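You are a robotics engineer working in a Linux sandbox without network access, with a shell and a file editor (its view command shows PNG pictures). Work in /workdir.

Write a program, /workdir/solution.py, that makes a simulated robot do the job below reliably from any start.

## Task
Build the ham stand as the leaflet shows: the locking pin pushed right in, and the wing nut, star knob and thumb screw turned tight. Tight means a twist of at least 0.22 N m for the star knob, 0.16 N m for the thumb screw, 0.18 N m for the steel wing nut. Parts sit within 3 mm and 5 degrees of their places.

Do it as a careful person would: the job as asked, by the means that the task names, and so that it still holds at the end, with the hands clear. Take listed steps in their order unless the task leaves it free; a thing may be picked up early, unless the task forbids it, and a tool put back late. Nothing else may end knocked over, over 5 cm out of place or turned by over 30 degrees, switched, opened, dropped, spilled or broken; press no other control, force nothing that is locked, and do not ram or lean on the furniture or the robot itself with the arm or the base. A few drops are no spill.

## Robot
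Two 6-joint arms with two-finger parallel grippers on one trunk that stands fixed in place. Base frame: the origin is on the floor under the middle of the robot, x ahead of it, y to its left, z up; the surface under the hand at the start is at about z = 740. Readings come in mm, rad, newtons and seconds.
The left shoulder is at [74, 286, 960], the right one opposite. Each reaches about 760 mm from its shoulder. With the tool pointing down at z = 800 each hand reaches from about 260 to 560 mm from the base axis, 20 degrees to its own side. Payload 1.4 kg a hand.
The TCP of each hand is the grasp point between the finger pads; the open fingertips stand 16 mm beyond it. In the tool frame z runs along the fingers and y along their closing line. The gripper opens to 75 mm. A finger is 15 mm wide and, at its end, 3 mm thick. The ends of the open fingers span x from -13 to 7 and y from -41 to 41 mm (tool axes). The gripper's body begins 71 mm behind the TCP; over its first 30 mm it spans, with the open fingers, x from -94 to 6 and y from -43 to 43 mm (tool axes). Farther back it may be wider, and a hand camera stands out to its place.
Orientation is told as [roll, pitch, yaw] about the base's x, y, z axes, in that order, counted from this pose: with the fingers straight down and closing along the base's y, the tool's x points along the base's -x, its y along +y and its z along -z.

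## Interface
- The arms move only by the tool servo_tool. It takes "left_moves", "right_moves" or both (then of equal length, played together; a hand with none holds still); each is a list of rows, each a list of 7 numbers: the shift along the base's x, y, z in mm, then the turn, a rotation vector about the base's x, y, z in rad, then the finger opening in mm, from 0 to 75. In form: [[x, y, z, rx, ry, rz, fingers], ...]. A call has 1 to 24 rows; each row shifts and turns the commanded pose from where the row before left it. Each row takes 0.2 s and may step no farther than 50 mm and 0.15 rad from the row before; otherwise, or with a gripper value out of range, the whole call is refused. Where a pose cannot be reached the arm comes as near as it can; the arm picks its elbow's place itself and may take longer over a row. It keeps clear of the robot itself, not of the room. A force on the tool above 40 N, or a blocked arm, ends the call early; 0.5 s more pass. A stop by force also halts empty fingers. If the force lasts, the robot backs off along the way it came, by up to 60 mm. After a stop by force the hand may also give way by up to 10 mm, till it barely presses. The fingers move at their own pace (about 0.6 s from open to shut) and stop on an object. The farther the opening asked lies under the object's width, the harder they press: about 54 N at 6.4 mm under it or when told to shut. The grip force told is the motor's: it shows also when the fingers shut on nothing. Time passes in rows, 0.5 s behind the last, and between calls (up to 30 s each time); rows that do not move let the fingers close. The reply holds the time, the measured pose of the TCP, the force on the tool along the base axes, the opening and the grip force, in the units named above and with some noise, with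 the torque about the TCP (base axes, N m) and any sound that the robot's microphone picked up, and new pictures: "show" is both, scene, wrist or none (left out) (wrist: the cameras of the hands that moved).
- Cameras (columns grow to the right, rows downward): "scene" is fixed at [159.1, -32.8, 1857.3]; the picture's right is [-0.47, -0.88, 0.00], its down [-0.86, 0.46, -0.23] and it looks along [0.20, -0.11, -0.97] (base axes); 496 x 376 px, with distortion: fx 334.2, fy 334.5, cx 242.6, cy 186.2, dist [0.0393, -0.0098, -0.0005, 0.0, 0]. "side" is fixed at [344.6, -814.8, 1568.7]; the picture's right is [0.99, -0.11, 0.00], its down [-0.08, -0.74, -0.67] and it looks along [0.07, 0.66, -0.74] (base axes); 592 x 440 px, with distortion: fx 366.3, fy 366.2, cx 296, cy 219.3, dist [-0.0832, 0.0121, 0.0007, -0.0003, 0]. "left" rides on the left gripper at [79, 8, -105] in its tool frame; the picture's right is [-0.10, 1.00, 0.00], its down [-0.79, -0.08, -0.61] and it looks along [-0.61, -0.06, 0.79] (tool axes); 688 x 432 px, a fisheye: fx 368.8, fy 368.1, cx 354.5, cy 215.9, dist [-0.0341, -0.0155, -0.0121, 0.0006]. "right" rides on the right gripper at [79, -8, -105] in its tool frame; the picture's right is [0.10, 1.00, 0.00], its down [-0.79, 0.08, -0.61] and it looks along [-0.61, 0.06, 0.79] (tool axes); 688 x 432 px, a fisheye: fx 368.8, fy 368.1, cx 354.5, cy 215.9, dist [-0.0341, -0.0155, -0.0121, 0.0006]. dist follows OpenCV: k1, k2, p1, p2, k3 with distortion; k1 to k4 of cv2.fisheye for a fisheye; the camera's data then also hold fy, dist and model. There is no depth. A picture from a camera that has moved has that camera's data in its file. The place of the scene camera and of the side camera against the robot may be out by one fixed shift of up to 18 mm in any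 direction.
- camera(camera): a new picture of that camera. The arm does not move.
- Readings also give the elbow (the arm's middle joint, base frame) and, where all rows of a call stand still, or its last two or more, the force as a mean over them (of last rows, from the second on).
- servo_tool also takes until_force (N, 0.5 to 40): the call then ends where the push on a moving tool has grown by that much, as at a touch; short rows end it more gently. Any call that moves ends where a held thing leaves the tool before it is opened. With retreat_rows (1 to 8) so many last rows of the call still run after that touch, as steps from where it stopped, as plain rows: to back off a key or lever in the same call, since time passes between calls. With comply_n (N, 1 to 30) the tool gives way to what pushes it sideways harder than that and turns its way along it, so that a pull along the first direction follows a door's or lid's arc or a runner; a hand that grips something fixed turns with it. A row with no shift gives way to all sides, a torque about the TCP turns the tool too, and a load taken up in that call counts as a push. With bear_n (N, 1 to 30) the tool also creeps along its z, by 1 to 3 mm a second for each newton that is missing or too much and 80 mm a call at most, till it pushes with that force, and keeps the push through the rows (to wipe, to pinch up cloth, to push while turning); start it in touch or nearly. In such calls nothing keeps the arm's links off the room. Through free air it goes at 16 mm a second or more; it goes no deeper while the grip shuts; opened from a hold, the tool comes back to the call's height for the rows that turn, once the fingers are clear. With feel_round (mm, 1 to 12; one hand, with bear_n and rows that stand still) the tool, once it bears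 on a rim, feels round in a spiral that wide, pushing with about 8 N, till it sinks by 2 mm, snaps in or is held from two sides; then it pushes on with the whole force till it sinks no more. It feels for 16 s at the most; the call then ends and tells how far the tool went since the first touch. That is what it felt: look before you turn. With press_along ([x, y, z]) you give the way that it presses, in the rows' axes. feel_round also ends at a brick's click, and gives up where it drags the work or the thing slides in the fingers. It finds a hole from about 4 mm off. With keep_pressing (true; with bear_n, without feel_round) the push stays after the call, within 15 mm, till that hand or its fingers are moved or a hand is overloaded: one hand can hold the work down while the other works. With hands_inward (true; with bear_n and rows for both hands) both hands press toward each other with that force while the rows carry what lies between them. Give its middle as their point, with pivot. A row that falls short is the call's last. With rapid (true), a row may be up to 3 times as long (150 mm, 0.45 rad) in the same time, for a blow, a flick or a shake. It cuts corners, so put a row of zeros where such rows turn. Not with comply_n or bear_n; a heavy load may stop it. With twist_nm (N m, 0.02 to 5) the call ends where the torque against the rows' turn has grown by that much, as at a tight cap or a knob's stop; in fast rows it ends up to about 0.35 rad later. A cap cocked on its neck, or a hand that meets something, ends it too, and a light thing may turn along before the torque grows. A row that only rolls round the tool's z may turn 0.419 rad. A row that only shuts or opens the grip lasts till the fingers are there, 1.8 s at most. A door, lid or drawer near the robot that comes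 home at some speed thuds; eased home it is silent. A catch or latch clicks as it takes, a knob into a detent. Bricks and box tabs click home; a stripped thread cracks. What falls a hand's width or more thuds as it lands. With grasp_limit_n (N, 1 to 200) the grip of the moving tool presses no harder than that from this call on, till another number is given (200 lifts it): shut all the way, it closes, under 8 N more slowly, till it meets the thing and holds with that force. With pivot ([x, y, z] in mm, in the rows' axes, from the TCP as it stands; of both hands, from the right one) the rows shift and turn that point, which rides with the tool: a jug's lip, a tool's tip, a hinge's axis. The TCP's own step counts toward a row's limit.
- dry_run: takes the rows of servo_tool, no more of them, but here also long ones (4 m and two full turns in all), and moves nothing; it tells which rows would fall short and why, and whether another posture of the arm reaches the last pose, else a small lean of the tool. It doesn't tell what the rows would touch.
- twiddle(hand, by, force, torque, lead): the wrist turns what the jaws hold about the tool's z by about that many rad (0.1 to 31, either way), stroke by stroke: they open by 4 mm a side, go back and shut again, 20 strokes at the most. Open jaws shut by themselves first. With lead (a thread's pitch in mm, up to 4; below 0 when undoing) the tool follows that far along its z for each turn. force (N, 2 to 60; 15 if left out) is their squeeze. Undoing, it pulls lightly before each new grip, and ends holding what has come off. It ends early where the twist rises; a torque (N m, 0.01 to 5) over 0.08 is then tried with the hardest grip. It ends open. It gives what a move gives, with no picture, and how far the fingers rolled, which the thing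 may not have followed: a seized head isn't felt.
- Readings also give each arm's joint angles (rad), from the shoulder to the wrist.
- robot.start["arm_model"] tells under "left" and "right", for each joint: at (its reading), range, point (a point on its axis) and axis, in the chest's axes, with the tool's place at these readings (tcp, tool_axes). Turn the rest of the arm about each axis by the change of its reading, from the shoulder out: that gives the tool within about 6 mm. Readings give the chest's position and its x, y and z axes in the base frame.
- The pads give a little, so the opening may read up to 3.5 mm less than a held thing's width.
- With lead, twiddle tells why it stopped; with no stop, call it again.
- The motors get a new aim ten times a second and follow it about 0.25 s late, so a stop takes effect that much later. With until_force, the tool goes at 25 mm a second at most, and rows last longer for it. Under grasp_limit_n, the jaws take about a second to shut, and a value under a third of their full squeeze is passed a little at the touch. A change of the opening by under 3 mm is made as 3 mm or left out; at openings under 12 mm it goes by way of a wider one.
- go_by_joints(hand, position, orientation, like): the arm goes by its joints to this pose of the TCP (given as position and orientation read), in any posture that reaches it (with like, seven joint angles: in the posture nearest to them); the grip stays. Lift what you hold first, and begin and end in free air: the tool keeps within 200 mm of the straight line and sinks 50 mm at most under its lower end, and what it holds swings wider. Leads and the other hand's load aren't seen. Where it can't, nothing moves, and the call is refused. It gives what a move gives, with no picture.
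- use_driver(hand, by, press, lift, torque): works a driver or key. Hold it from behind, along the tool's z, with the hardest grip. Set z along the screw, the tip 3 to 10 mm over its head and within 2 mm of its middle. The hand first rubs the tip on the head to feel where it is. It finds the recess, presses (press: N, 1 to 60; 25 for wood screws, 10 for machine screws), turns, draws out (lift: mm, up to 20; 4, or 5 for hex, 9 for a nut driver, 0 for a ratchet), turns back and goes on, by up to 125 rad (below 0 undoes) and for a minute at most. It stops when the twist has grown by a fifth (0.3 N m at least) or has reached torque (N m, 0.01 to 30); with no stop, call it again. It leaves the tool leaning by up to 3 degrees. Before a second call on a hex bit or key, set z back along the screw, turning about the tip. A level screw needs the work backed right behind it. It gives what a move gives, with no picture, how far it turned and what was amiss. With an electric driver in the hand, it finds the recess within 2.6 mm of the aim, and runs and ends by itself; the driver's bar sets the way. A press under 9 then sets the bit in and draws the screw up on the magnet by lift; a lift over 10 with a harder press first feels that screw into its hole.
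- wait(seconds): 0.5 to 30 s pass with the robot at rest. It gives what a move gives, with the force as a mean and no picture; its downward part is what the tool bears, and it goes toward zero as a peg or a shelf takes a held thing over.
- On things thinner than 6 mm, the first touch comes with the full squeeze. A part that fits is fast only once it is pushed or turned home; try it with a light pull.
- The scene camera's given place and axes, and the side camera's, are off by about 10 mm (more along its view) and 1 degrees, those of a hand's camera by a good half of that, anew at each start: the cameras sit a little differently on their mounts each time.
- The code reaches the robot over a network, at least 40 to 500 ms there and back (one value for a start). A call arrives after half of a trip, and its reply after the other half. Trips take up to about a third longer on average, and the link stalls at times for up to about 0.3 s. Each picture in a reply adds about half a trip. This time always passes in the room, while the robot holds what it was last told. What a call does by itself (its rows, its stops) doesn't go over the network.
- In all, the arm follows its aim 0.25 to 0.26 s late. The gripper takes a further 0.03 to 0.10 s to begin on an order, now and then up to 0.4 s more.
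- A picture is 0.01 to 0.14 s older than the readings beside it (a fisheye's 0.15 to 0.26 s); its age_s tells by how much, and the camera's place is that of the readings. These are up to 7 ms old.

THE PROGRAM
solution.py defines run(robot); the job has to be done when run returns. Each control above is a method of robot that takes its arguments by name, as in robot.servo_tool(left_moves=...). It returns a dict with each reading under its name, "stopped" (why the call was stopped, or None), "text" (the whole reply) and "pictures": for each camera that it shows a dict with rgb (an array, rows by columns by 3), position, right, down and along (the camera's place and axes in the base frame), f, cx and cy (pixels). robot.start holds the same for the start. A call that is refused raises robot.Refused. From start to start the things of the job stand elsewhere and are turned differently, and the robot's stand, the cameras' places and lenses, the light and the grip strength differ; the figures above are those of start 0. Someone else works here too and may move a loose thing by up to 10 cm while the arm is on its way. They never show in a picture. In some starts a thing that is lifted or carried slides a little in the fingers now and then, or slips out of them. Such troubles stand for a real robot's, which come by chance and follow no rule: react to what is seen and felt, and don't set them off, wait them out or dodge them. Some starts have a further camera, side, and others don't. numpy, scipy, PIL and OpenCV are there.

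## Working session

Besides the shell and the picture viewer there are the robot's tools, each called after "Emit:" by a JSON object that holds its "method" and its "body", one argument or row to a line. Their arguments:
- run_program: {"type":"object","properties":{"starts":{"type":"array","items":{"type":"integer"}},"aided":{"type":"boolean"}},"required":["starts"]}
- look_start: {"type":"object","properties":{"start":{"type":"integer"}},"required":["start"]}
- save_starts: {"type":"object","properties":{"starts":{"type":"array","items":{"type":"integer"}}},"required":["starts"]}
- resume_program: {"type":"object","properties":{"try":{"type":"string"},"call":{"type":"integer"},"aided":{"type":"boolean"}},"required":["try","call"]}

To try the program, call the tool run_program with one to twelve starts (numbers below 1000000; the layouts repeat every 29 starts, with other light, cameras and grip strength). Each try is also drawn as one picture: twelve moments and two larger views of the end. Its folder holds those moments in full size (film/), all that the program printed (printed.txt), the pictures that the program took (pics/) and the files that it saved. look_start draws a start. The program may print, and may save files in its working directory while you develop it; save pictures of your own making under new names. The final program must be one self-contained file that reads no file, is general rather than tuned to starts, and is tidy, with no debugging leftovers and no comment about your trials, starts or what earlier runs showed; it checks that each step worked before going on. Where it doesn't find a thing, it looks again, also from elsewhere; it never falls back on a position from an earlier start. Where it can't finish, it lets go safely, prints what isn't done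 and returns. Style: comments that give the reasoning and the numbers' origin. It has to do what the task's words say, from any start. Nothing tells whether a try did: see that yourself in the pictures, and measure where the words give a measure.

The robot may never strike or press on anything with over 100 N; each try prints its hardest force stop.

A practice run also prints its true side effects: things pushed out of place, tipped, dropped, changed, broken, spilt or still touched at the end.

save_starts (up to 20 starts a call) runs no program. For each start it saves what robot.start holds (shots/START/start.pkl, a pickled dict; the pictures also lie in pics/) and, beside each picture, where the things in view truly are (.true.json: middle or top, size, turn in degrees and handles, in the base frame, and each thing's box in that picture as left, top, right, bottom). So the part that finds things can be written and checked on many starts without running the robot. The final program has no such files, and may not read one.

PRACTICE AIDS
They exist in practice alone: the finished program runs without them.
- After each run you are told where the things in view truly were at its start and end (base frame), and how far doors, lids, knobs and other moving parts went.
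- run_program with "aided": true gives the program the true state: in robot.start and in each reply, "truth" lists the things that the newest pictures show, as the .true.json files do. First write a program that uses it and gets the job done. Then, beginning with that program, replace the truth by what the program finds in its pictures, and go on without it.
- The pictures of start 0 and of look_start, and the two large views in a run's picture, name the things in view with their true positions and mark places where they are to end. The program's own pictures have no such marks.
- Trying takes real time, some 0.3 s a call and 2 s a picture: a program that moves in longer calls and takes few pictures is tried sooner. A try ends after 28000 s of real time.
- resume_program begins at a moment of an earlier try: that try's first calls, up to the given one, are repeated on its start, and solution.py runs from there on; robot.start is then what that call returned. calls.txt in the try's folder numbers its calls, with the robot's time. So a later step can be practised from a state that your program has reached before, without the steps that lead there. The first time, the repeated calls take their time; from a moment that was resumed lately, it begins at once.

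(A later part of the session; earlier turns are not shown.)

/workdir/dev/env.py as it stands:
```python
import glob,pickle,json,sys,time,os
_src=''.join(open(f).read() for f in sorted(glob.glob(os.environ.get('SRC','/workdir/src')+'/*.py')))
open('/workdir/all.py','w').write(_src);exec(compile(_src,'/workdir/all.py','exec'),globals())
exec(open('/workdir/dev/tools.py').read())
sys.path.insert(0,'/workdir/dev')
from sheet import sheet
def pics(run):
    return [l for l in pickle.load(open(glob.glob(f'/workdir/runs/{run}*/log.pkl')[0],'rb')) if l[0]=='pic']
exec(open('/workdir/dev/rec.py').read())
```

View /workdir/v/b.png

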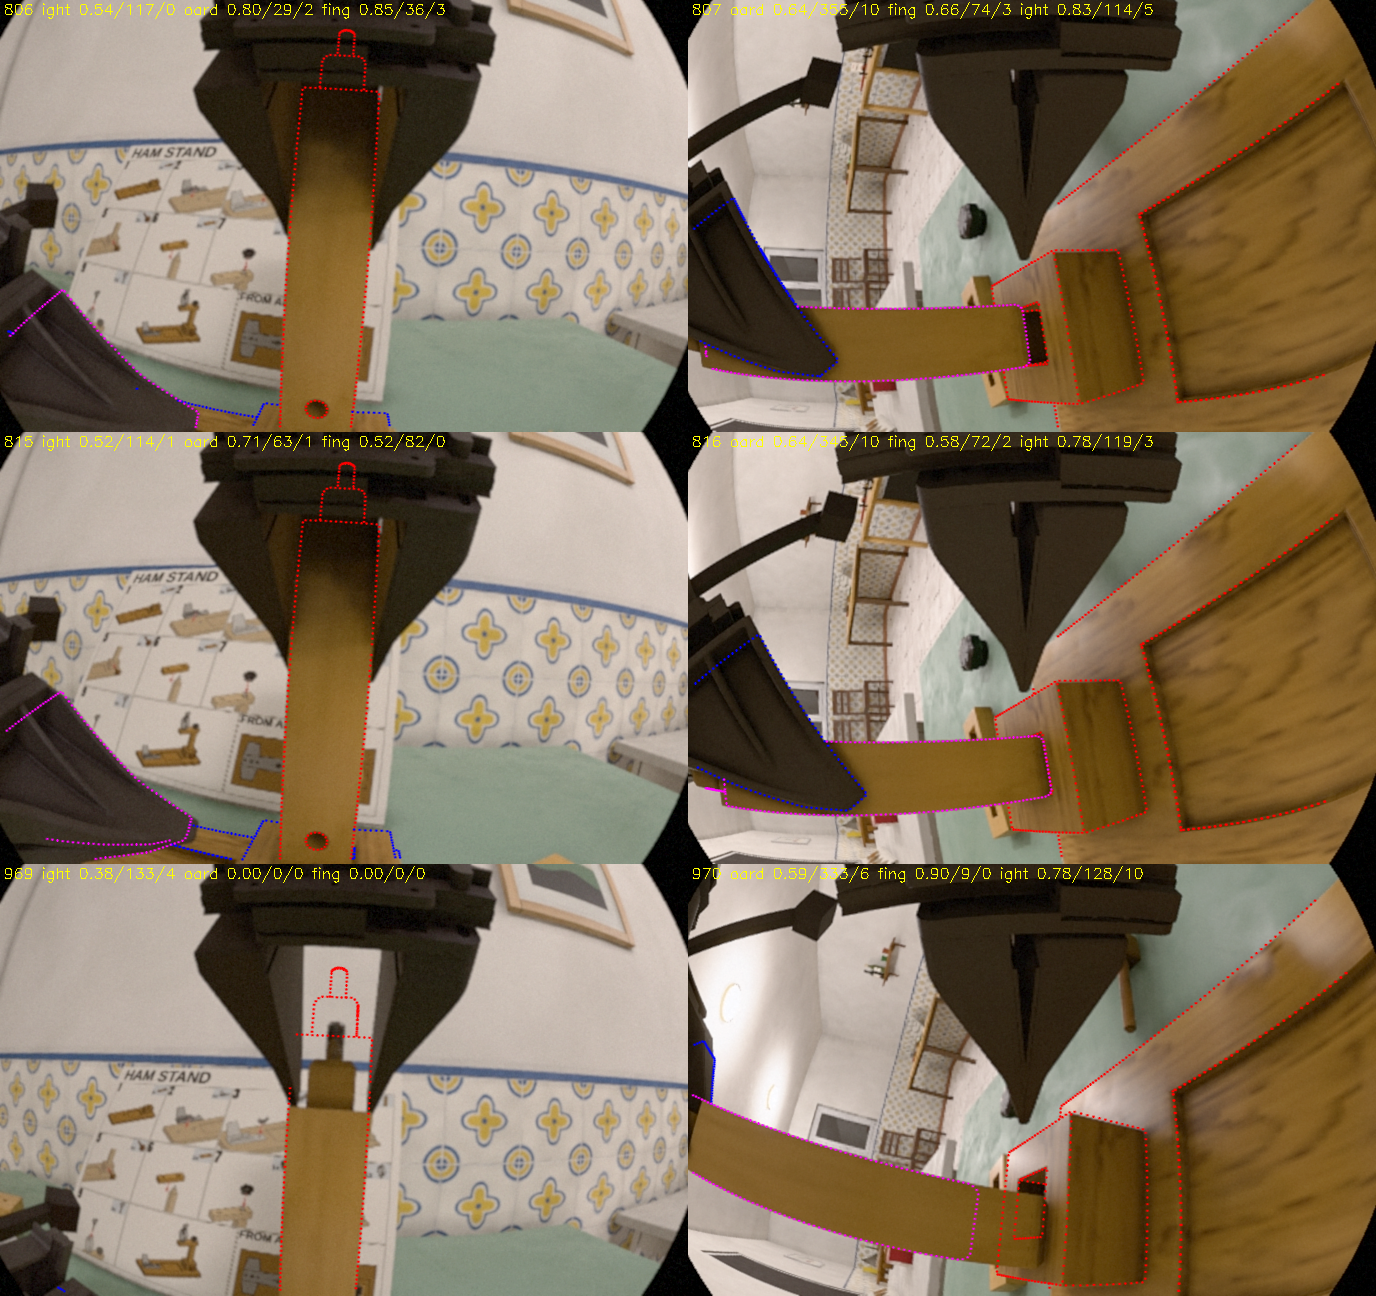

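```bash
cd /workdir; sed -n '/ck hover2/,/ck placed2/p' runs/071_start130/log.txt | grep -E "aimed|touch|felt|^enter" | sed 's/upright in board//; s/foot.*//' | tr -d '\n' | sed 's/tilt \([0-9]\) /t\1\n/g; s/  */ /g' | head -26; echo; for f in runs/07[01]_start*/log.txt runs/068_start*/log.txt; do echo -n "${f:5:3}.${f:14:3} "; sed -n '/ck begin2/,/ck placed2/p' $f | grep -E "^leg.*(direct|handover)|^enter" | awk '/^leg/{printf "%s:",$4} /^enter/{printf "%s ",$2}'; echo -n "| "; done; cat dev/y5.py
```

```text
 aimed [44. 0.4] touch [41.4 2.4] felt [37.3 2.1]enter 0 1.9 1.9 [148. 0.6 155. ] yaw -180 t1
 aimed [40.8 3.2] touch [39.4 4.8] felt [37.2 2.3]enter 1 1.3 2.5 [148. 0.6 154. ] yaw -180 t1
 aimed [43. 2.5] touch [45.7 4.5] felt [41.4 5.1]enter 2 -2.1 10.8 [145.9 7.5 160. ] yaw -180 t2
 aimed [44.8 0.6] touch [37.4 2.1] felt [38.6 1.7]enter 3 1.3 4.0 [145.1 -3.5 157. ] yaw 179 t1
 aimed [40.6 3.9] touch [39.9 4. ] felt [38.2 5.8]enter 4 1.8 2.8 [148.2 -7.4 157. ] yaw 179 t1
 aimed [42.2 3.3] touch [39.3 3.6] felt [38.6 2.5]enter 5 -0.7 9.2 [143. 3.5 157. ] yaw 179 t1
 aimed [40.3 0.5] touch [39.3 1.6] felt [37. 3.]enter 6 3.1 3.9 [149. -0.4 154. ] yaw -180 t0
enter 6 3.1 5.0 [149. -0.4 153. ] yaw -180 t1
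 aimed [44.3 4.3] touch [43. 8.] felt [43. 1.8]enter 7 -2.4 3.2 [145. 2.5 157. ] yaw -179 t3
 aimed [43.9 4.6] touch [40.9 2.9] felt [40.5 3.6]enter 8 -1.9 8.5 [145.9 9.5 157. ] yaw -180 t2
 aimed [68.3 30.4] touch [66.5 31. ] felt [66.5 31.9]enter 0 -26.4 17.3 [144.7 19.5 157. ] yaw -179 t2
 aimed [63.9 20.9] touch [62.1 22. ] felt [63.6 20.2]enter 1 -14.1 11.3 [145.8 11.5 157. ] yaw -177 t1
 aimed [56. 8.2] touch [55. 11.] felt [55. 16.1]enter 2 -11.6 4.5 [147.9 8.6 157. ] yaw -180 t3
 aimed [43. 0.6] touch [42.9 2.7] felt [42.2 2.6]enter 3 -4.5 2.4 [148. 0.6 156. ] yaw -179 t2
 aimed [43.8 0.4] touch [41.8 1.5] felt [41.2 1.1]enter 0 -0.2 1.8 [148. -1.4 155. ] yaw -179 t2
 aimed [43.7 2.1] touch [42.9 5.2] felt [43.5 1.4]enter 1 -2.3 4.0 [147. 1.6 157. ] yaw -179 t2
 aimed [44.3 2.5] touch [42.4 0.3] felt [42. 5.1]enter 2 -2.3 8.5 [144.9 6.5 157. ] yaw -178 t2
 aimed [43.4 0.6] touch [39.6 2.4] felt [37.4 1.7]enter 3 10.3 4.6 [150. 1.6 145. ] yaw -180 t0
 aimed [43.2 3.6] touch [41.3 5. ] felt [40.9 1. ]enter 4 1.6 4.1 [149. 1.6 154. ] yaw -180 t1
 aimed [42.7 3.9] touch [41.5 2.3] felt [42. 6.9]enter 5 -0.3 10.8 [144.9 9.5 157. ] yaw -180 t3
 aimed [42.5 0.3] touch [40.5 0.2] felt [39.2 1.1]enter 6 -0.4 4.0 [150. 0.6 152. ] yaw -180 t1
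 aimed [43.3 4.4] touch [42.9 5.1] felt [43.4 1.3]enter 7 -2.6 0.4 [148.1 -2.4 155. ] yaw -179 t1
 aimed [43.1 4.4] touch [43.3 2.6] felt [36.2 2.4]enter 8 4.2 3.9 [149. 1.6 149. ] yaw -180 t0
enter 8 4.0 3.0 [149. 0.6 148. ] yaw -180 t0
enter 8 7.6 2.1 [149. -0.4 145. ] yaw -180 t1

070.112 right:0 0 | 070.113 | 070.114 right:0 | 070.115 left:0 | 070.116 right:0 | 070.117 left:0 | 070.118 left:0 | 070.119 right:0 | 070.120 left:0 1 2 3 4 5 6 7 | 070.121 right:0 | 070.122 left:0 | 070.131 left:0 0 1 2 3 4 5 left:0 0 1 1 right:0 | 071.119 left:0 0 0 1 | 071.122 left:0 | 071.123 left:0 0 | 071.124 left:0 | 071.125 left:0 0 | 071.126 right:0 0 0 | 071.127 right:0 | 071.128 left:0 | 071.129 left:0 | 071.130 right:0 1 2 3 4 5 6 6 7 8 right:0 1 2 3 right:0 1 2 3 4 5 6 7 8 8 8 | 071.132 left:0 0 0 | 071.133 left:0 0 0 | 068.100 | 068.101 right:0 0 1 | 068.102 left:0 | 068.103 | 068.104 left:0 | 068.105 | 068.106 | 068.107 | 068.108 | 068.109 | 068.110 | 068.111 | # y5.py RUN a b : readings per call
from env import *
log=pickle.load(open(f'/workdir/runs/{sys.argv[1]}/rec.pkl','rb'))
for i in range(int(sys.argv[2]),int(sys.argv[3])+1):
    n,kw,r=log[i];h='left' if 'left_moves' in kw or kw.get('hand')=='left' else 'right' if 'right_moves' in kw or 'hand' in kw else h
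    rows=np.array(kw.get(h+'_moves',np.zeros((0,7))))
    print(i,n[:5],h[0],len(rows),rows[:,:3].sum(0).round(1),'pos',np.round(r[h+'_position']),'F',np.round(r[h+'_ft_force']),'op',r[h+'_opening'],'q',np.delete(r[h+'_joint angles'],2).round(2) if len(sys.argv)>4 else '','PIC'*bool(r['pictures']),(r['stopped'] or '')[:30])
```

```bash
cd /workdir && wc -l src/*.py && diff -r src old/src_071 && echo same && cat dev/build.sh dev/full.py
```

```text
   262 src/a_geometry.py
   248 src/b_parts.py
   156 src/c_vision.py
   127 src/d_belief.py
   395 src/e_arm.py
   254 src/f_bench.py
   476 src/g_search.py
   216 src/h_plans.py
   148 src/i_hands.py
   362 src/j_fitting.py
   121 src/k_threads.py
    94 src/l_job.py
  2859 total
same
#!/bin/bash
# build.sh main.py : dev build of solution.py
cd /workdir; cat src/*.py dev/tools.py dev/rec.py "$@" > solution.py; python -m py_compile solution.py

class TimeUp(BaseException): pass
@guarded
def run(robot):
    global JOB
    Job.TRIES=4
    JOB=job=Job(robot);spy(job.bench,False)
    send=Arm.send
    def timed(*a,**k):
        if time.time()-robot.t0>4300: raise TimeUp
        return send(*a,**k)
    Arm.send=timed
    try:
        try:
            job.survey()
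            if robot.truth: print(versus(job.bench,robot.truth))
            job.build();builtins.print('DONE');print('DONE')
        except Trouble as t: print('GIVING UP',t);builtins.print('GIVING UP',t)
        job.leave()
    except TimeUp: print('TIME UP');builtins.print('TIME UP')
```

```bash
cd /workdir && cat src/j_fitting.py
```

```text
# ------------------------------------------------------------------ fitting

class Joint:
    """Where a part belongs on its host.

    seat is its pose there, out the way out and tip the point of it that meets
    the host first. Heights count from the seat: at hover it is clear of the host,
    at stroke it meets the hole's mouth, from leave on it stays by itself and
    at thread it slides no farther. tight is the twist that a thread needs.
    The tip is in once it is deeper than taper and nearer than astray. To get all the
    way down beside its host, it would have to be well over wide off its place.
    """

    def __init__(self, kind, host, seat, stroke, wide, out=Z, tip=(0, 0, 0), hover=0, leave=0, thread=0, tight=0, astray=4.5, taper=3):
        self.kind, self.host, self.seat, self.out, self.tip = kind, host, pose(seat), out, np.array(tip)
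        self.hover, self.stroke, self.leave, self.thread = max(hover, stroke + 12), stroke, max(leave, thread), thread
        self.tight, self.astray, self.wide, self.taper = tight, astray, wide, taper


class Fitting:
    """Puts one part onto its host."""

    def __init__(self, hands, joint):
        self.hands, self.finder, self.bench, self.joint = hands, hands.finder, hands.bench, joint
        self.thing, self.host = self.bench.add(joint.kind), self.bench.add(joint.host)
        self.arm, self.helper, self.turn = None, None, np.eye(4)

    @property
    def out(self):
        return self.host.pose[:3, :3] @ self.joint.out

    def place(self, height, turn=None):
        return self.host.pose @ shifted(self.joint.seat, height * self.joint.out) @ (self.turn if turn is None else turn)

    def tool(self, height):
        return self.place(height) @ inv(self.thing.local)

    def offset(self):
        """How far the part's tip is out of its seat, and how far aside."""
        miss = apply(self.thing.pose, self.joint.tip) - apply(self.place(0), self.joint.tip)
        return miss @ self.out, norm(np.cross(miss, self.out))

    def tables(self):
        """Each arm's costs of fitting the part, for each of its like turns and each grasp."""
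        joint, holds, out = self.joint, grasps(self.joint.kind), {}
        tools = np.array([[self.place(joint.stroke, turn) @ grasp.tool for grasp in holds] for turn in joint.kind.same])
        for arm in self.bench.arms:
            # A camera behind the hole's mouth is of little help, and one straight over it sees no height.
            facing = unit((tools @ arm.camera.local)[..., :3, 3] - apply(self.place(joint.stroke), joint.tip)) @ self.out
            # The part may sit some mm off in the grip. A grip that has to leave it half way costs 4 more.
            out[arm] = np.interp(facing, (0, 0.4, 0.82, 1), (5, 0, 0, 1.5)) + np.min([
                4 * (lowest > joint.thread) + self.hands.planner.table(
                    arm, self.thing, holds, [self.place(lowest, turn) for turn in joint.kind.same], self.out * (joint.hover - lowest))
                for lowest in {max(height - 4, 0) for height in (joint.thread, joint.leave)}], axis=0)
        return out

    def bring(self):
        """Fetches the part and holds it over its place."""
        try:
            if self.thing.parent is not self.host:
                self.finder.locate(self.thing)
        except Trouble:
            if self.arm:  # if it is nowhere on the table, the next attempt looks on its host again
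                self.thing.put(self.host, self.place(self.joint.leave), np.ones(6) / 10)
                self.thing.lost = False
            raise
        joint, tables = self.joint, self.tables()
        if min(costs.min() for costs in tables.values()) == np.inf:
            raise Trouble(f"no hand reaches the place of the {joint.kind.name}")
        self.arm = self.hands.fetch(self.thing, {arm: costs.min(axis=0) for arm, costs in tables.items()})
        self.helper = None
        self.turn = joint.kind.same[tables[self.arm][:, grasps(joint.kind).index(self.arm.grip)].argmin()]
        self.hands.go(self.arm, self.tool(joint.hover))

    def call_helper(self):
        """The other hand's camera looks on from the side; if it did already, from a new one."""
        helper, joint, skin = self.bench.other(self.arm), self.joint, self.joint.kind.skin
        points = apply(self.place(joint.stroke + 5), skin[np.linalg.norm(skin - joint.tip, axis=1) < 30])
        used = [arm.camera.pose[:3, 3] for arm in filter(None, (self.arm, self.helper))]
        others = None, (self.arm.solve(self.tool(joint.thread))[0], self.arm.grip.opening)
        cost, joints = self.finder.viewpoints(helper, points, used, 30 * DEG, (self.thing,), others)
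        note('helper cost', cost)
        self.helper = None
        if joints is not None:
            with contextlib.suppress(Trouble):
                self.bench.travel(helper, joints, 0)
                self.helper = helper

    def watch(self):
        """Both cameras look at the part and its host."""
        for arm in filter(None, (self.arm, self.helper)):
            self.hands.watch(arm, self.host, *[self.thing] * (arm.held is None))

    @property
    def tip(self):
        return apply(self.thing.local, self.joint.tip)

    def aim(self, gap, within, aside=0):
        self.arm.settle(shifted(self.tool(self.joint.stroke + gap), aside * np.ones(3)), within, self.tip, self.out)

    def slide(self, distance):
        """Moves the part straight out by so many mm, or in."""
        self.arm.follow(self.arm.line(shifted(self.arm.pose, distance * self.out), 1.5), free=False)

    def probe(self, radius, sweep):
        """Sets the part's tip on its host and feels about in circles, going across by sweep where the wrist alone can't."""
        arm, stroke, along = self.arm, self.joint.stroke, np.outer(self.out, self.out)
        ease = (np.eye(3) - along) @ arm.levers(self.tip) @ arm.nimble(self.tip).T @ (np.eye(3) - along)
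        aside = sweep / 2 * np.linalg.eigh(ease + along)[1][:, 0]
        arm.follow(arm.line(shifted(self.tool(stroke + 4), aside), 1))  # all joints take up the way in, and show their friction
        self.aim(3, 0.8, aside)
        note('  aimed', np.round(self.offset(), 1))
        arm.follow(arm.line(shifted(self.tool(stroke - 1), aside), 1), free=False)
        note('  touch', np.round(self.offset(), 1))
        # The arm is soft: 5 mm too far press with 1 to 2 N.
        arm.wiggle(shifted(self.tool(stroke - 1), -aside), -self.out, radius, self.tip, 5)
        note('  felt', np.round(self.offset(), 1))
        self.host.jolt()

    def enter(self):
        """Gets the part's tip onto its host."""
        for attempt, sweep in enumerate((0, 5, -5, 0, 7, -7, 0, 9, -9)):
            self.aim(8, 2)
            if not sweep:
                self.call_helper()
            self.watch()
            if self.host.unseen > 3:
                raise Trouble(f"the {self.joint.host.name} is not where it was")
            self.probe(2 + 0.2 * attempt, sweep)
            for push in range(3):
                if push > 1:  # it stands on its taper
                    self.arm.wiggle(self.tool(self.offset()[0] - 1), -self.out, 1.5, self.tip, 7)
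                self.slide(-5)
                self.watch()
                height, aside = self.offset()
                depth = self.joint.stroke - height
                note('enter', attempt, round(depth, 1), round(aside, 1), tr_note(self))
                if depth > max(aside, self.joint.taper) and aside < self.joint.astray:
                    return
                if depth < 2 or aside > self.joint.astray:
                    break
            self.slide(depth + 8)
        raise Trouble(f"the {self.joint.kind.name} does not go on")

    def lowest(self):
        """How far in the hand can lead the part, the way it has come to hold it."""
        grip, heights = self.arm.grip, np.linspace(self.joint.leave, self.joint.thread, 20)
        costs = self.hands.planner.costs(self.arm, self.thing, np.array([self.tool(height) for height in heights]),
                                         np.tile((grip.opening, grip.width), (20, 1)), 0 * Z)
        return heights[np.minimum.accumulate(costs < np.inf)].min(initial=self.joint.leave)

    def sink(self):
        """Leads the part on to its seat, backing off a little where it catches; tells whether it got there."""
        caught, lowest = 0, self.lowest()
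        # In the grip the pictures may be some mm out, and the last quarter of the way it goes by itself.
        enough = lowest + max(3.7, (self.joint.stroke - lowest) / 4)
        while caught < (2 if self.offset()[0] < enough else 5):
            height = self.offset()[0]
            aim = max(height - 12, lowest - 4)
            if caught:
                self.slide(2)
            self.arm.wiggle(self.tool(aim), -self.out, 1 + 0.5 * caught, self.tip)
            self.host.jolt()
            if aim < lowest or self.offset()[0] > aim + 4:
                self.watch()
                note('sink', caught, np.round(self.offset(), 1), 'lowest', lowest, tr_note(self))
                if self.offset()[0] < lowest + 2.2:
                    break
                caught += self.offset()[0] > height - 2
        return self.offset()[0] < enough and self.offset()[1] < self.joint.wide

    def release(self):
        self.arm.relax()
        height = np.clip(self.offset()[0], self.joint.thread, self.joint.leave)
        self.turn = np.eye(4)  # all its like turns are the same thing, and its own riders count from this one
        self.thing.put(self.host, self.place(height), [0.4, 0.4, 0.4, 0.008, 0.008, 0.008])
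        self.hands.let_go(self.arm)
        self.watch()

    def fit(self):
        self.bring()
        mark(self, 'hover')
        for _ in range(2):
            self.enter()
            if self.sink():
                self.release()
                mark(self, 'placed')
                return
            self.withdraw(self.arm)
        raise Trouble(f"the {self.joint.kind.name} does not go home")

    def finish(self):
        """A part that has caught on its way is taken off and put on anew."""
        if not self.home():
            self.fit()

    def home(self):
        return self.offset()[0] < 2.5

    def guesses(self):
        """Poses at which the part may stand on its host."""
        return [self.thing.pose] + [self.place(height) for height in np.arange(0, self.joint.stroke, 5)]

    def inspect(self):
        """Measures in close looks how the part stands on its host; tells whether two of them show it there."""
        thing, shots, sigma = self.thing, [], [0.5, 0.5, 1.5, 0.015, 0.015, 2 / self.thing.model.radius]
        for _ in range(3):
            shots += self.finder.close_looks(apply(thing.pose, self.joint.kind.skin), 2, (thing,), 35 * DEG, shots)
            if not shots:
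                continue

            def fits(where):
                thing.put(self.host, where, sigma if self.joint.out[2] else np.array(sigma)[[0, 2, 1, 3, 5, 4]])
                for shot in shots[-2:]:
                    with shot.revisit():
                        yield self.bench.fit(shot.arm, shot.view, thing).evidence
            list(fits(max(self.guesses(), key=lambda where: sum(fits(where)))))
            count = 0
            for shot in shots:
                with shot.revisit():
                    count += self.bench.observe(shot.arm, shot.view, thing, 0.2 if thing.kind is NUT else None)
            note('inspect', thing.kind.name, count, len(shots), np.round(self.offset(), 1), tr_note(self))
            if count > 1:
                return True
        if len(shots) < 2:
            raise Trouble(f"no camera gets at the {thing.kind.name}")
        return False

    def stands(self):
        """Whether the part is on its host at all."""
        if self.thing.parent is self.host and not self.inspect():
            self.thing.lose()
        return self.thing.parent is self.host

    def check(self):
        return self.stands() and self.home()

    def attempt(self):
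        """Does what is still to be done of this step."""
        if self.check():
            return
        if not self.stands():
            self.fit()
        self.finish()
        if not self.check():
            raise Trouble(f"the {self.joint.kind.name} is not home")

    def withdraw(self, arm):
        """Draws the part off its host, if it is partly on."""
        height, aside = self.offset()
        if aside < 25 and height < self.joint.hover:
            self.arm = arm
            self.slide(self.joint.hover - height)


class Pinning(Fitting):
    """The pin goes in level, beside the upright. Where no grip can follow it all the way, the fingertips push it home."""

    PIVOT = np.array([-180, 0, 0])
    angle = 0.0  # how far the stand has been swung

    def swung(self, angle):
        """The board's pose with its socket drawn aside; it turns about its far feet."""
        return turned(self.host.pose, apply(self.host.pose, self.PIVOT), angle * Z)

    def handle(self, angle):
        """The cost, the arm and the grasp of swinging the stand by its upright, taken low so that it does not tip."""
        post, planner = self.bench.things[POST], self.hands.planner
        holds = [grasp for grasp in grasps(POST) if grasp.depth == 5 and apply(grasp.tool, 5 * Z)[2] < 70]
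        costs = {arm: planner.wear(post, arm, holds) for arm in self.bench.arms}
        loose = [other for other in self.bench.things.values() if other.parent is self.bench.table and other is not self.host]

        def gaps(where):
            skin = apply(where, BOARD.skin)
            return np.array([5 - self.bench.top.distance(skin).max()] + [other.model.distance(apply(inv(other.pose), skin)).min() for other in loose])
        least = np.minimum(gaps(self.host.pose) - 2, 5)
        for where in [self.swung(share * angle) for share in np.linspace(0, 1, 4)]:
            if angle * self.angle >= 0 and (gaps(where) < least).any():  # the way back is free
                return np.inf, None, None
            with self.host.suppose(None, where):
                for arm, row in costs.items():
                    row += planner.table(arm, post, holds, [post.pose], 0 * Z, row < np.inf)[0] / 4
        arm = min(costs, key=lambda arm: costs[arm].min())
        return costs[arm].min(), arm, holds[costs[arm].argmin()]

    def swing(self, angle):
        cost, arm, grasp = self.handle(angle)
        if cost == np.inf:
            raise Trouble("the stand can't be turned")
        self.hands.close_on(arm, self.bench.things[POST], grasp)
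        pivot, start, got, force = apply(self.host.pose, self.PIVOT), arm.pose, 0.0, 2.5
        # The stand slides under 3 to 4 N; the push grows until it does.
        while (angle - got) * np.sign(angle) > 0.015 and force < 10:
            step, before = np.clip(angle - got, -0.07, 0.07), got
            way = np.sign(angle) * unit(np.cross(Z, arm.pose[:3, 3] - pivot))
            stopped = arm.follow(arm.line(turned(start, pivot, (got + step) * Z), 2.5), free=False, lead=arm.strain(force * way, 5 * Z))
            got = wrap(heading(arm.pose[:3, 3] - pivot) - heading(start[:3, 3] - pivot))
            force += 10 if stopped else (got - before) / step < 0.5
            note('  swing', round(got / DEG, 1), force, arm.force, tilt_err(arm.pose, turned(start, pivot, got * Z)))
        self.host.lay(self.swung(got), 4, 0.03)
        self.angle += got
        self.hands.let_go(arm)
        self.finder.locate(self.host)

    def bring(self):
        """Where no hand gets at the cross hole well, the stand is first turned a little."""
        options = []
        for angle in np.array([0, 8, -8, 14, -14, 20, -20, 27, -27, 34, -34, 42, -42]) * DEG:
            cost = bool(angle) * 1.5 + abs(angle) * 2.5
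            if cost < min(options, default=(np.inf,))[0] - 1 and (not angle or self.handle(angle)[0] < np.inf):
                with self.host.suppose(None, self.swung(angle)):
                    options.append((cost + min(costs.min() for costs in self.tables().values()), abs(angle), angle))
        note('swing options', [(round(c, 1), round(a / DEG)) for c, _, a in options])
        if min(options)[2]:
            self.swing(min(options)[2])
        super().bring()

    def attempt(self):
        super().attempt()
        while abs(self.angle) > 0.1:
            self.swing(-np.clip(self.angle, -0.4, 0.4))

    def guesses(self):
        return [self.thing.pose] + [self.place(height, lying(Y, roll)) for height in np.arange(0, 45, 5) for roll in range(-45, 45, 15)]

    def finish(self):
        for _ in range(3):
            if not super().home():
                self.push()

    def push(self):
        height, square = self.offset()[0], np.eye(4)
        options = [(cost + poke.cost, arm, poke) for arm in self.bench.arms for poke, cost in zip(
            pokes(), self.hands.planner.table(arm, self.thing, pokes(), [self.place(0, square)], self.out * (height + 15))[0])]
        cost, arm, poke = min(options, key=lambda option: option[0])
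        if cost == np.inf:
            raise Trouble("no finger reaches the locking pin")
        self.finder.park(self.bench.other(arm))
        self.arm, self.helper = arm, None

        def tool(height):
            return self.place(height, square) @ poke.tool

        def tip():
            return (apply(arm.pose, 16 * Z) - apply(tool(0), 16 * Z)) @ self.out
        self.hands.go(arm, tool(height + 15), 0)
        self.watch()
        arm.settle(tool(self.offset()[0] + 6), 1, 16 * Z, self.out)
        for _ in range(8):
            # The pin slides under 2 N; from 6 N on the whole stand does.
            before = tip()
            arm.follow(arm.line(tool(max(before - 12, -3)), 2), free=False, lead=arm.strain(-2 * self.out))
            note('  push', round(before, 1), round(tip(), 1), arm.force)
            if tip() < -1 or before - tip() < 0.5:
                break
        self.thing.local = shifted(self.thing.local, self.joint.out * (np.clip(tip(), 0, height) - self.offset()[0]))
        self.thing.blur([0.1, 2, 0.1, 0.003, 0.2, 0.003])
        self.host.blur([1, 3, 0, 0, 0, 0.015])
        arm.follow(arm.line(tool(tip() + 15), 3))
        self.watch()
```

```bash
cd /workdir && cat src/i_hands.py src/k_threads.py src/l_job.py
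```

```text
# ------------------------------------------------------------------ taking and putting

class Hands:
    """Takes, carries and sets down parts, looking before each step."""

    def __init__(self, finder):
        self.finder, self.bench = finder, finder.bench
        self.planner = Planner(self.bench)

    def go(self, arm, tool, opening=None):
        joints, room = arm.solve(tool)
        if room < 0.01:
            raise Trouble(f"the {arm.name} arm does not reach")
        self.bench.travel(arm, joints, opening)

    def watch(self, arm, *things):
        """Looks at what the hand holds and at some more things; tells whether these were in their places."""
        view = arm.look()
        if arm.held:
            self.check_grip(arm, view)
        return self.bench.scan(arm, view, things)

    def check_grip(self, arm, view):
        """A held part may have slid or swung between the pads."""
        arm.held.nudge(0.2)
        self.bench.observe(arm, view, arm.held, wary=True)

    def raised(self, tool, opening):
        """A tool pose, raised till the hand is 5 mm over the table."""
        return shifted(tool, Z * max(TABLE + 5 - hand_heights(tool, opening).min(), 0))

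    def reach_in(self, arm, goal, within, point):
        """Brings the open hand to a pose. If a finger lands on something, it lifts off, lines up and comes again."""
        # A fingertip that drags on the table sticks, so the last few mm lead straight down.
        # Where a part lies so low that they are to be near the table, they feel for it.
        gap = hand_heights(goal, round(arm.opening))[:32].min() - TABLE
        high = self.raised(goal, round(arm.opening))
        low = shifted(goal, -Z * (gap + 2.5) * (gap < 1.5))
        for _ in range(3):
            arm.settle(high, within, point)
            short = apart(arm.pose, high)[0]
            if short < 4.5:
                return arm.follow(arm.line(low, 1.5), free=False) if apart(high, low)[0] > 1 else None
            arm.follow(arm.line(arm.pose @ pose(-8 * Z), 2), free=False)
            arm.settle(high @ pose(-(short + 6) * Z), 1.5, point)
        raise Trouble(f"something is in the way of the {arm.name} hand")

    def close_on(self, arm, thing, grasp, looks=2):
        """Comes in by two stages, with a look before so many of them. The first also shows the joints' friction on this way."""
        other = self.bench.other(arm)
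        if not other.held:
            self.finder.park(other)
        self.planner.tried.append((thing, arm, grasp))
        thing.touched = True
        self.go(arm, thing.pose @ grasp.tool @ BACK, grasp.opening)
        for stage in range(2):
            seen = stage >= looks or self.watch(arm, thing)
            if other.held is thing:
                self.watch(other)
            # A small part may show badly, but on its host or in the other hand it is where they are.
            if not seen and (thing.parent is self.bench.table or (thing.parent.unseen and (arm.unseen or not other.held))):
                raise Trouble(f"the {thing.kind.name} is not where it was")
            goal = thing.pose @ grasp.tool
            if stage:
                self.reach_in(arm, goal, 1 if looks > 1 else 1.3, grasp.depth * Z)
            else:
                arm.settle(self.raised(goal @ pose(-16 * Z), grasp.opening), 2 if looks > 1 else 4)
        arm.clasp(0)
        arm.grip = grasp
        if not grasp.holds(arm.opening):
            raise Trouble(f"the grip on the {thing.kind.name} is {arm.opening} mm wide")

    def take(self, arm, thing, grasp):
        self.close_on(arm, thing, grasp)
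        # The pads centre the part and square it to themselves.
        sigma = np.array([1, 0.3, 1, 0.02, 0.04, 0.02]) + grasp.skew * np.array([3, 3, 3, 0.5, 0.5, 0.5])
        thing.put(arm, arm.pose @ inv(grasp.tool), sigma, arm.pose @ pose(grasp.depth * Z))
        arm.held = thing
        arm.friction.blur(8)
        giver = self.bench.other(arm)
        if giver.held is thing:
            arm.relax()
            self.let_go(giver)
            self.finder.park(giver)
        else:
            arm.follow(arm.line(shifted(arm.pose, LIFT), 6))
        self.watch(arm)

    def let_go(self, arm):
        """Opens the hand at ease and draws it back."""
        arm.held = None
        arm.relax()
        arm.clasp(arm.grip.opening)
        self.bench.back_off(arm)

    def set_down(self, arm, spot):
        thing, table = arm.held, self.bench.table
        local = inv(table.pose) @ spot

        def tool(height):
            return shifted(table.pose @ local, height * Z) @ inv(thing.local)
        self.go(arm, tool(LIFT[2]))
        self.watch(arm)
        arm.settle(tool(8), 1.5)
        arm.follow(arm.line(tool(-3), 2), free=False)
        thing.lay(thing.kind.settled(table.pose @ local), 3, 4 / thing.model.radius)
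        self.let_go(arm)

    def put_away(self, arm):
        """Lays what a hand holds on any free spot: as it lies safely, or else as the grip allows."""
        thing = arm.held
        anyhow = [on_table(thing.model, pose(turn=turn)) for turn in Rotation.random(200, self.bench.rng).as_matrix()]
        for ways in filter(None, (thing.kind.stands, thing.kind.makeshifts, anyhow)):
            spots = self.planner.spots(thing, ways, arm, inv(thing.local), 40000)
            spots = np.array(list(itertools.islice(spots, 500))).reshape(-1, 4, 4)
            openings = np.tile((arm.grip.opening, arm.opening), (len(spots), 1))
            costs = self.planner.costs(arm, thing, spots @ inv(thing.local), openings, LIFT, 3)
            if (costs < np.inf).any():
                self.set_down(arm, spots[costs.argmin()])
                return thing.lose() if ways is anyhow else None
        raise Trouble(f"there is no place to put down the {thing.kind.name}")

    def bring_near(self, thing):
        """Lays a thing where it is easy to take."""
        self.finder.locate(thing)
        holds, costs = self.planner.pickings(thing)
        if costs:
            arm = min(costs, key=lambda arm: costs[arm].min())
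            self.take(arm, thing, holds[costs[arm].argmin()])
            self.put_away(arm)

    def fetch(self, thing, ends):
        """Gets a thing into a hand with a grasp that does for its goal; gives that hand."""
        for _ in range(5):
            arm, grasp, where, taken = self.planner.choose(thing, ends)
            self.take(arm, thing, grasp)
            if where is None:
                return arm
            if taken:
                self.go(arm, where @ inv(thing.local))
                self.watch(arm)
                self.take(self.bench.other(arm), thing, taken)
                return self.bench.other(arm)
            self.set_down(arm, where)
            self.finder.locate(thing)
        raise Trouble(f"the {thing.kind.name} does not get into a good grip")


# ------------------------------------------------------------------ threads

class Screwing(Fitting):
    """Turns a part down its thread, stroke by stroke. Its angle counts from its host's x; it falls as the part tightens."""

    LENGTH = 6 * 2 * np.pi  # from where a thread takes to its seat; measured, and the same for all three

    def __init__(self, hands, joint):
        super().__init__(hands, joint)
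        self.start, self.turned, self.tight = 0.0, 0.0, False
        self.snag = -1.0    # how far it had turned when it last resisted
        self.idle = [0.06]  # N m that the reading shows while the thread runs free

    def angle(self):
        return heading((inv(self.host.pose) @ self.thing.pose)[:3, 0])

    def after(self, turn):
        """The part's pose after so much more of a turn."""
        return self.place(self.joint.thread * max(1 - (self.turned + turn) / self.LENGTH, 0), yawed(self.angle() - turn))

    def release(self):
        super().release()
        self.start, self.turned, self.tight, self.snag = self.angle(), 0.0, False, -1.0

    def guesses(self):
        half = np.pi / len(self.joint.kind.same)
        return [self.after(0) @ yawed(turn) for turn in np.arange(-half, half - 0.1, 15 * DEG)]

    def stands(self):
        return super().stands() if self.turned < 2 * np.pi else self.inspect() or True  # a turn on, it can't fall off

    def home(self):
        return self.offset()[0] < 1.5  # a turn is 1 to 1.25 mm

    def check(self):
        """The count of turns tells that it is tight on its seat and not jammed on its way; else the pictures must."""
        return self.tight and (self.turned > self.LENGTH - 1 or super().check())

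    def options(self, arm, depth):
        """Grips on the part's widest level, from above or aside, as (worth, run, arm, grasp); run is how far each can turn it.

        Worth more are the hand of the last stroke, upright fingers, and a paddle's faces rather than
        its edges, off which the pads slide at 0.4 to 0.6 N m.
        """
        planner, level = self.hands.planner, self.joint.kind.pinches[0][0][2]
        holds = [grasp for grasp in grasps(self.joint.kind)
                 if grasp.depth == depth and grasp.tool[2, 2] < 0.01 and abs(apply(grasp.tool, depth * Z)[2] - level) < 1]
        runs = np.full(len(holds), -np.inf)
        for turn in np.arange(0, np.clip(self.LENGTH + 0.7 - self.turned, 0.7, 3.3), 0.1):
            going = (runs > turn - 0.15) | (turn == 0)
            runs[planner.table(arm, self.thing, holds, [self.after(turn)], 0 * Z, going)[0] < 3] = turn
        return [(run - 0.5 * grasp.tool[2, 2] - cost - 0.15 * (grasp.width > 10) + 0.4 * (arm is self.arm), run, arm, grasp)
                for grasp, run, cost in zip(holds, runs, planner.wear(self.thing, arm, holds)) if run > 0.15]

    def twist(self):
        """By how many N m the part resists more than a free thread does."""
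        arm = self.arm
        return (arm.torque + np.cross(arm.pose[:3, 3] - self.thing.pose[:3, 3], arm.force) / 1000) @ self.out - np.median(self.idle)

    def grip(self):
        """Takes hold for the longest stroke and gives its length; nearer the fingertips only where room is short."""
        options = []
        for depth, arm in itertools.product((5, 9, 12), self.bench.arms):
            if depth == 5 or max((option[1] for option in options), default=0) < 5 / depth:
                options += self.options(arm, depth)
        if not options:
            raise Trouble(f"no hand can turn the {self.joint.kind.name}")
        _, run, self.arm, grasp = max(options, key=lambda option: option[0])
        self.hands.close_on(self.arm, self.thing, grasp, looks=1)
        self.hands.planner.tried.pop()  # only grips that have failed are shunned
        self.turned += wrap(self.start - self.turned - self.angle())
        note('stroke', self.arm.name, round(run / DEG), 'lean', round(np.arccos(-grasp.tool[2, 2]) / DEG), 'op', self.arm.opening, round(self.turned / 2 / np.pi, 2), np.round(self.offset(), 1), end='')
        return run

    def stroke(self):
        """Turns the part as far as one grip goes, or until it is tight."""
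        run = self.grip()
        arm, grip, asked, got = self.arm, inv(self.after(0)) @ self.arm.pose, 0.0, 0.0
        # The grip as it has come out must leave room to draw back, too.
        turns = np.arange(0.15, run, 0.05)
        run = turns[arm.solve(np.array([self.after(turn) @ grip @ BACK for turn in turns]))[1] < 0.01].min(initial=run)
        while asked < run - 0.02 and not self.tight:
            # On its seat the twist grows by 0.7 to 1.4 N m a rad, so the steps there are short.
            past = self.turned - self.snag
            step = 0.04 if past < 0.1 else 0.12 if past < 0.5 else max(self.LENGTH - 0.8 - self.turned, 0.12)
            turns = np.linspace(asked, min(asked + step, run), int(min(step, run) / 0.09) + 3)[1:]
            path, asked = arm.through([self.after(turn - got) @ grip for turn in turns]), turns[-1]
            stopped = arm.follow(path, free=False, twist_nm=0.3)
            turn = 1.5 + wrap(-heading((inv(self.after(0)) @ arm.pose @ inv(grip))[:3, 0]) - 1.5)
            self.thing.put(self.host, self.after(turn), [0.05, 0.05, 0.1, 0.002, 0.002, 0.08])
            self.turned, got = self.turned + turn, got + turn
            if stopped or self.twist() > 0.1:
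                self.snag = self.turned
            elif step > 0.5:
                self.idle.append(self.twist() + np.median(self.idle))
            note(f' {self.twist():.2f}', end='')
            if not arm.grip.holds(arm.opening):
                raise Trouble(f"the pads have slid off the {self.joint.kind.name}")
            # Two readings in a row must pass the mark by three times their noise.
            if self.twist() > self.joint.tight + 0.11:
                arm.clasp(0)
                self.tight = self.twist() > self.joint.tight + 0.1
            if stopped or len(path) < len(turns):
                break
        note('', arm.opening, 'TIGHT' * bool(self.tight))
        self.hands.let_go(arm)
        self.host.jolt()

    def finish(self):
        """Turns till it is tight. Before the count of turns is full, three different grips in a row must find it so."""
        self.helper, firm = None, 0
        for _ in range(120):
            self.tight = False
            self.stroke()
            firm = firm + 1 if self.tight else 0
            if firm >= (1 if self.turned > self.LENGTH - 1 else 3) or self.turned > 1.5 * self.LENGTH:
                break
            if self.tight:
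                self.hands.planner.tried.append((self.thing, self.arm, self.arm.grip))


# ------------------------------------------------------------------ the job

# In the leaflet's order.
STEPS = [(Fitting, Joint(REST, BOARD, (-150, 0, 24), 18, 6, tip=(82, 0, 0))),
         (Screwing, Joint(NUT, BOARD, (-68, 0, 27), 15, 6.5, thread=6, tight=0.18, astray=2.8)),
         (Fitting, Joint(POST, BOARD, (150, 0, 24), 40, 15, taper=6)),
         (Pinning, Joint(PIN, BOARD, (150, -34.8, 44.5), 60.3, 12, -Y, tip=(0, 60.3, 0), leave=37)),
         (Fitting, Joint(ARM, POST, (0, 0, 150), 19.5, 15, hover=45)),
         (Screwing, Joint(KNOB, POST, (0, 0, 170), 15, 9, thread=7.5, tight=0.22)),
         (Fitting, Joint(RING, ARM, (-80, 0, 20), 18, 15, tip=(0, 0, -18))),
         (Screwing, Joint(SCREW, RING, (0, 0, 48), 38, 9, thread=7.5, tight=0.16))]


class Job:
    TRIES = 10

    def __init__(self, robot):
        self.bench = Bench(robot)
        self.finder = Finder(self.bench)
        self.hands, self.done = Hands(self.finder), 0
        self.steps = {joint.kind: way(self.hands, joint) for way, joint in STEPS}

    def clear(self):
        """Empties both hands, without dropping anything, and takes them away."""
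        for arm in sorted(self.bench.arms, key=lambda arm: bool(arm.held)):
            if arm.held:
                self.steps[arm.held.kind].withdraw(arm)
                self.hands.put_away(arm)
            elif arm.order == 0 and arm.opening > 0.5 and arm.grip:
                self.hands.let_go(arm)
            self.finder.park(arm)

    def persist(self, action):
        """Tries an action till it works. Whatever went wrong may also have moved the stand or lifted the ring out."""
        for attempt in range(self.TRIES):
            try:
                if attempt:
                    self.clear()
                    if not self.bench.things[BOARD].lost:
                        self.finder.locate(self.bench.things[BOARD])
                    if STEPS[self.done % len(STEPS)][1].host is RING:
                        self.steps[RING].attempt()
                return action()
            except Exception as error:  # a trouble, a refused call or a sum that fails: each calls for a fresh look
                troubled(error)
                print(f"A step has failed: {error}.")
        raise Trouble(f"{self.TRIES} attempts in a row have failed")

    def prepare(self):
        """Brings near what would be hard to reach behind the stand by the time it is needed."""
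        def effort(thing):
            holds, costs = self.hands.planner.pickings(thing)
            return min((row.min() + 10 * holds[0].skew for row in costs.values()), default=np.inf)

        steps = list(self.steps.values())
        for index, step in enumerate(steps):
            if not step.thing.lost:
                with contextlib.ExitStack() as stand:
                    for earlier in steps[:index]:
                        stand.enter_context(earlier.thing.suppose(earlier.host, earlier.joint.seat))
                    later = effort(step.thing)
                note('prepare', step.thing.kind.name, round(later, 1))
                if later > 3 and later > effort(step.thing) + 1.5:
                    self.hands.bring_near(step.thing)

    def survey(self):
        self.persist(lambda: self.finder.survey(self.finder.calibrate()))
        self.persist(self.prepare)

    def build(self):
        for step in list(self.steps.values())[self.done:]:
            mark(step, 'begin')
            self.persist(step.attempt)
            self.done += 1
        self.persist(self.steps[RING].attempt)  # it only stands in its hole, and the screw's strokes have pulled at it

    def leave(self):
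        for _ in range(3):
                return self.clear()


def run(robot):
    job = Job(robot)
    try:
        job.survey()
        job.build()
    except Trouble as trouble:
        undone = [joint.kind.name for _, joint in STEPS[job.done:]] or [RING.name]
        print(f"Giving up: {trouble}. Not in place: {', '.join(undone)}.")
    finally:
        job.leave()
```

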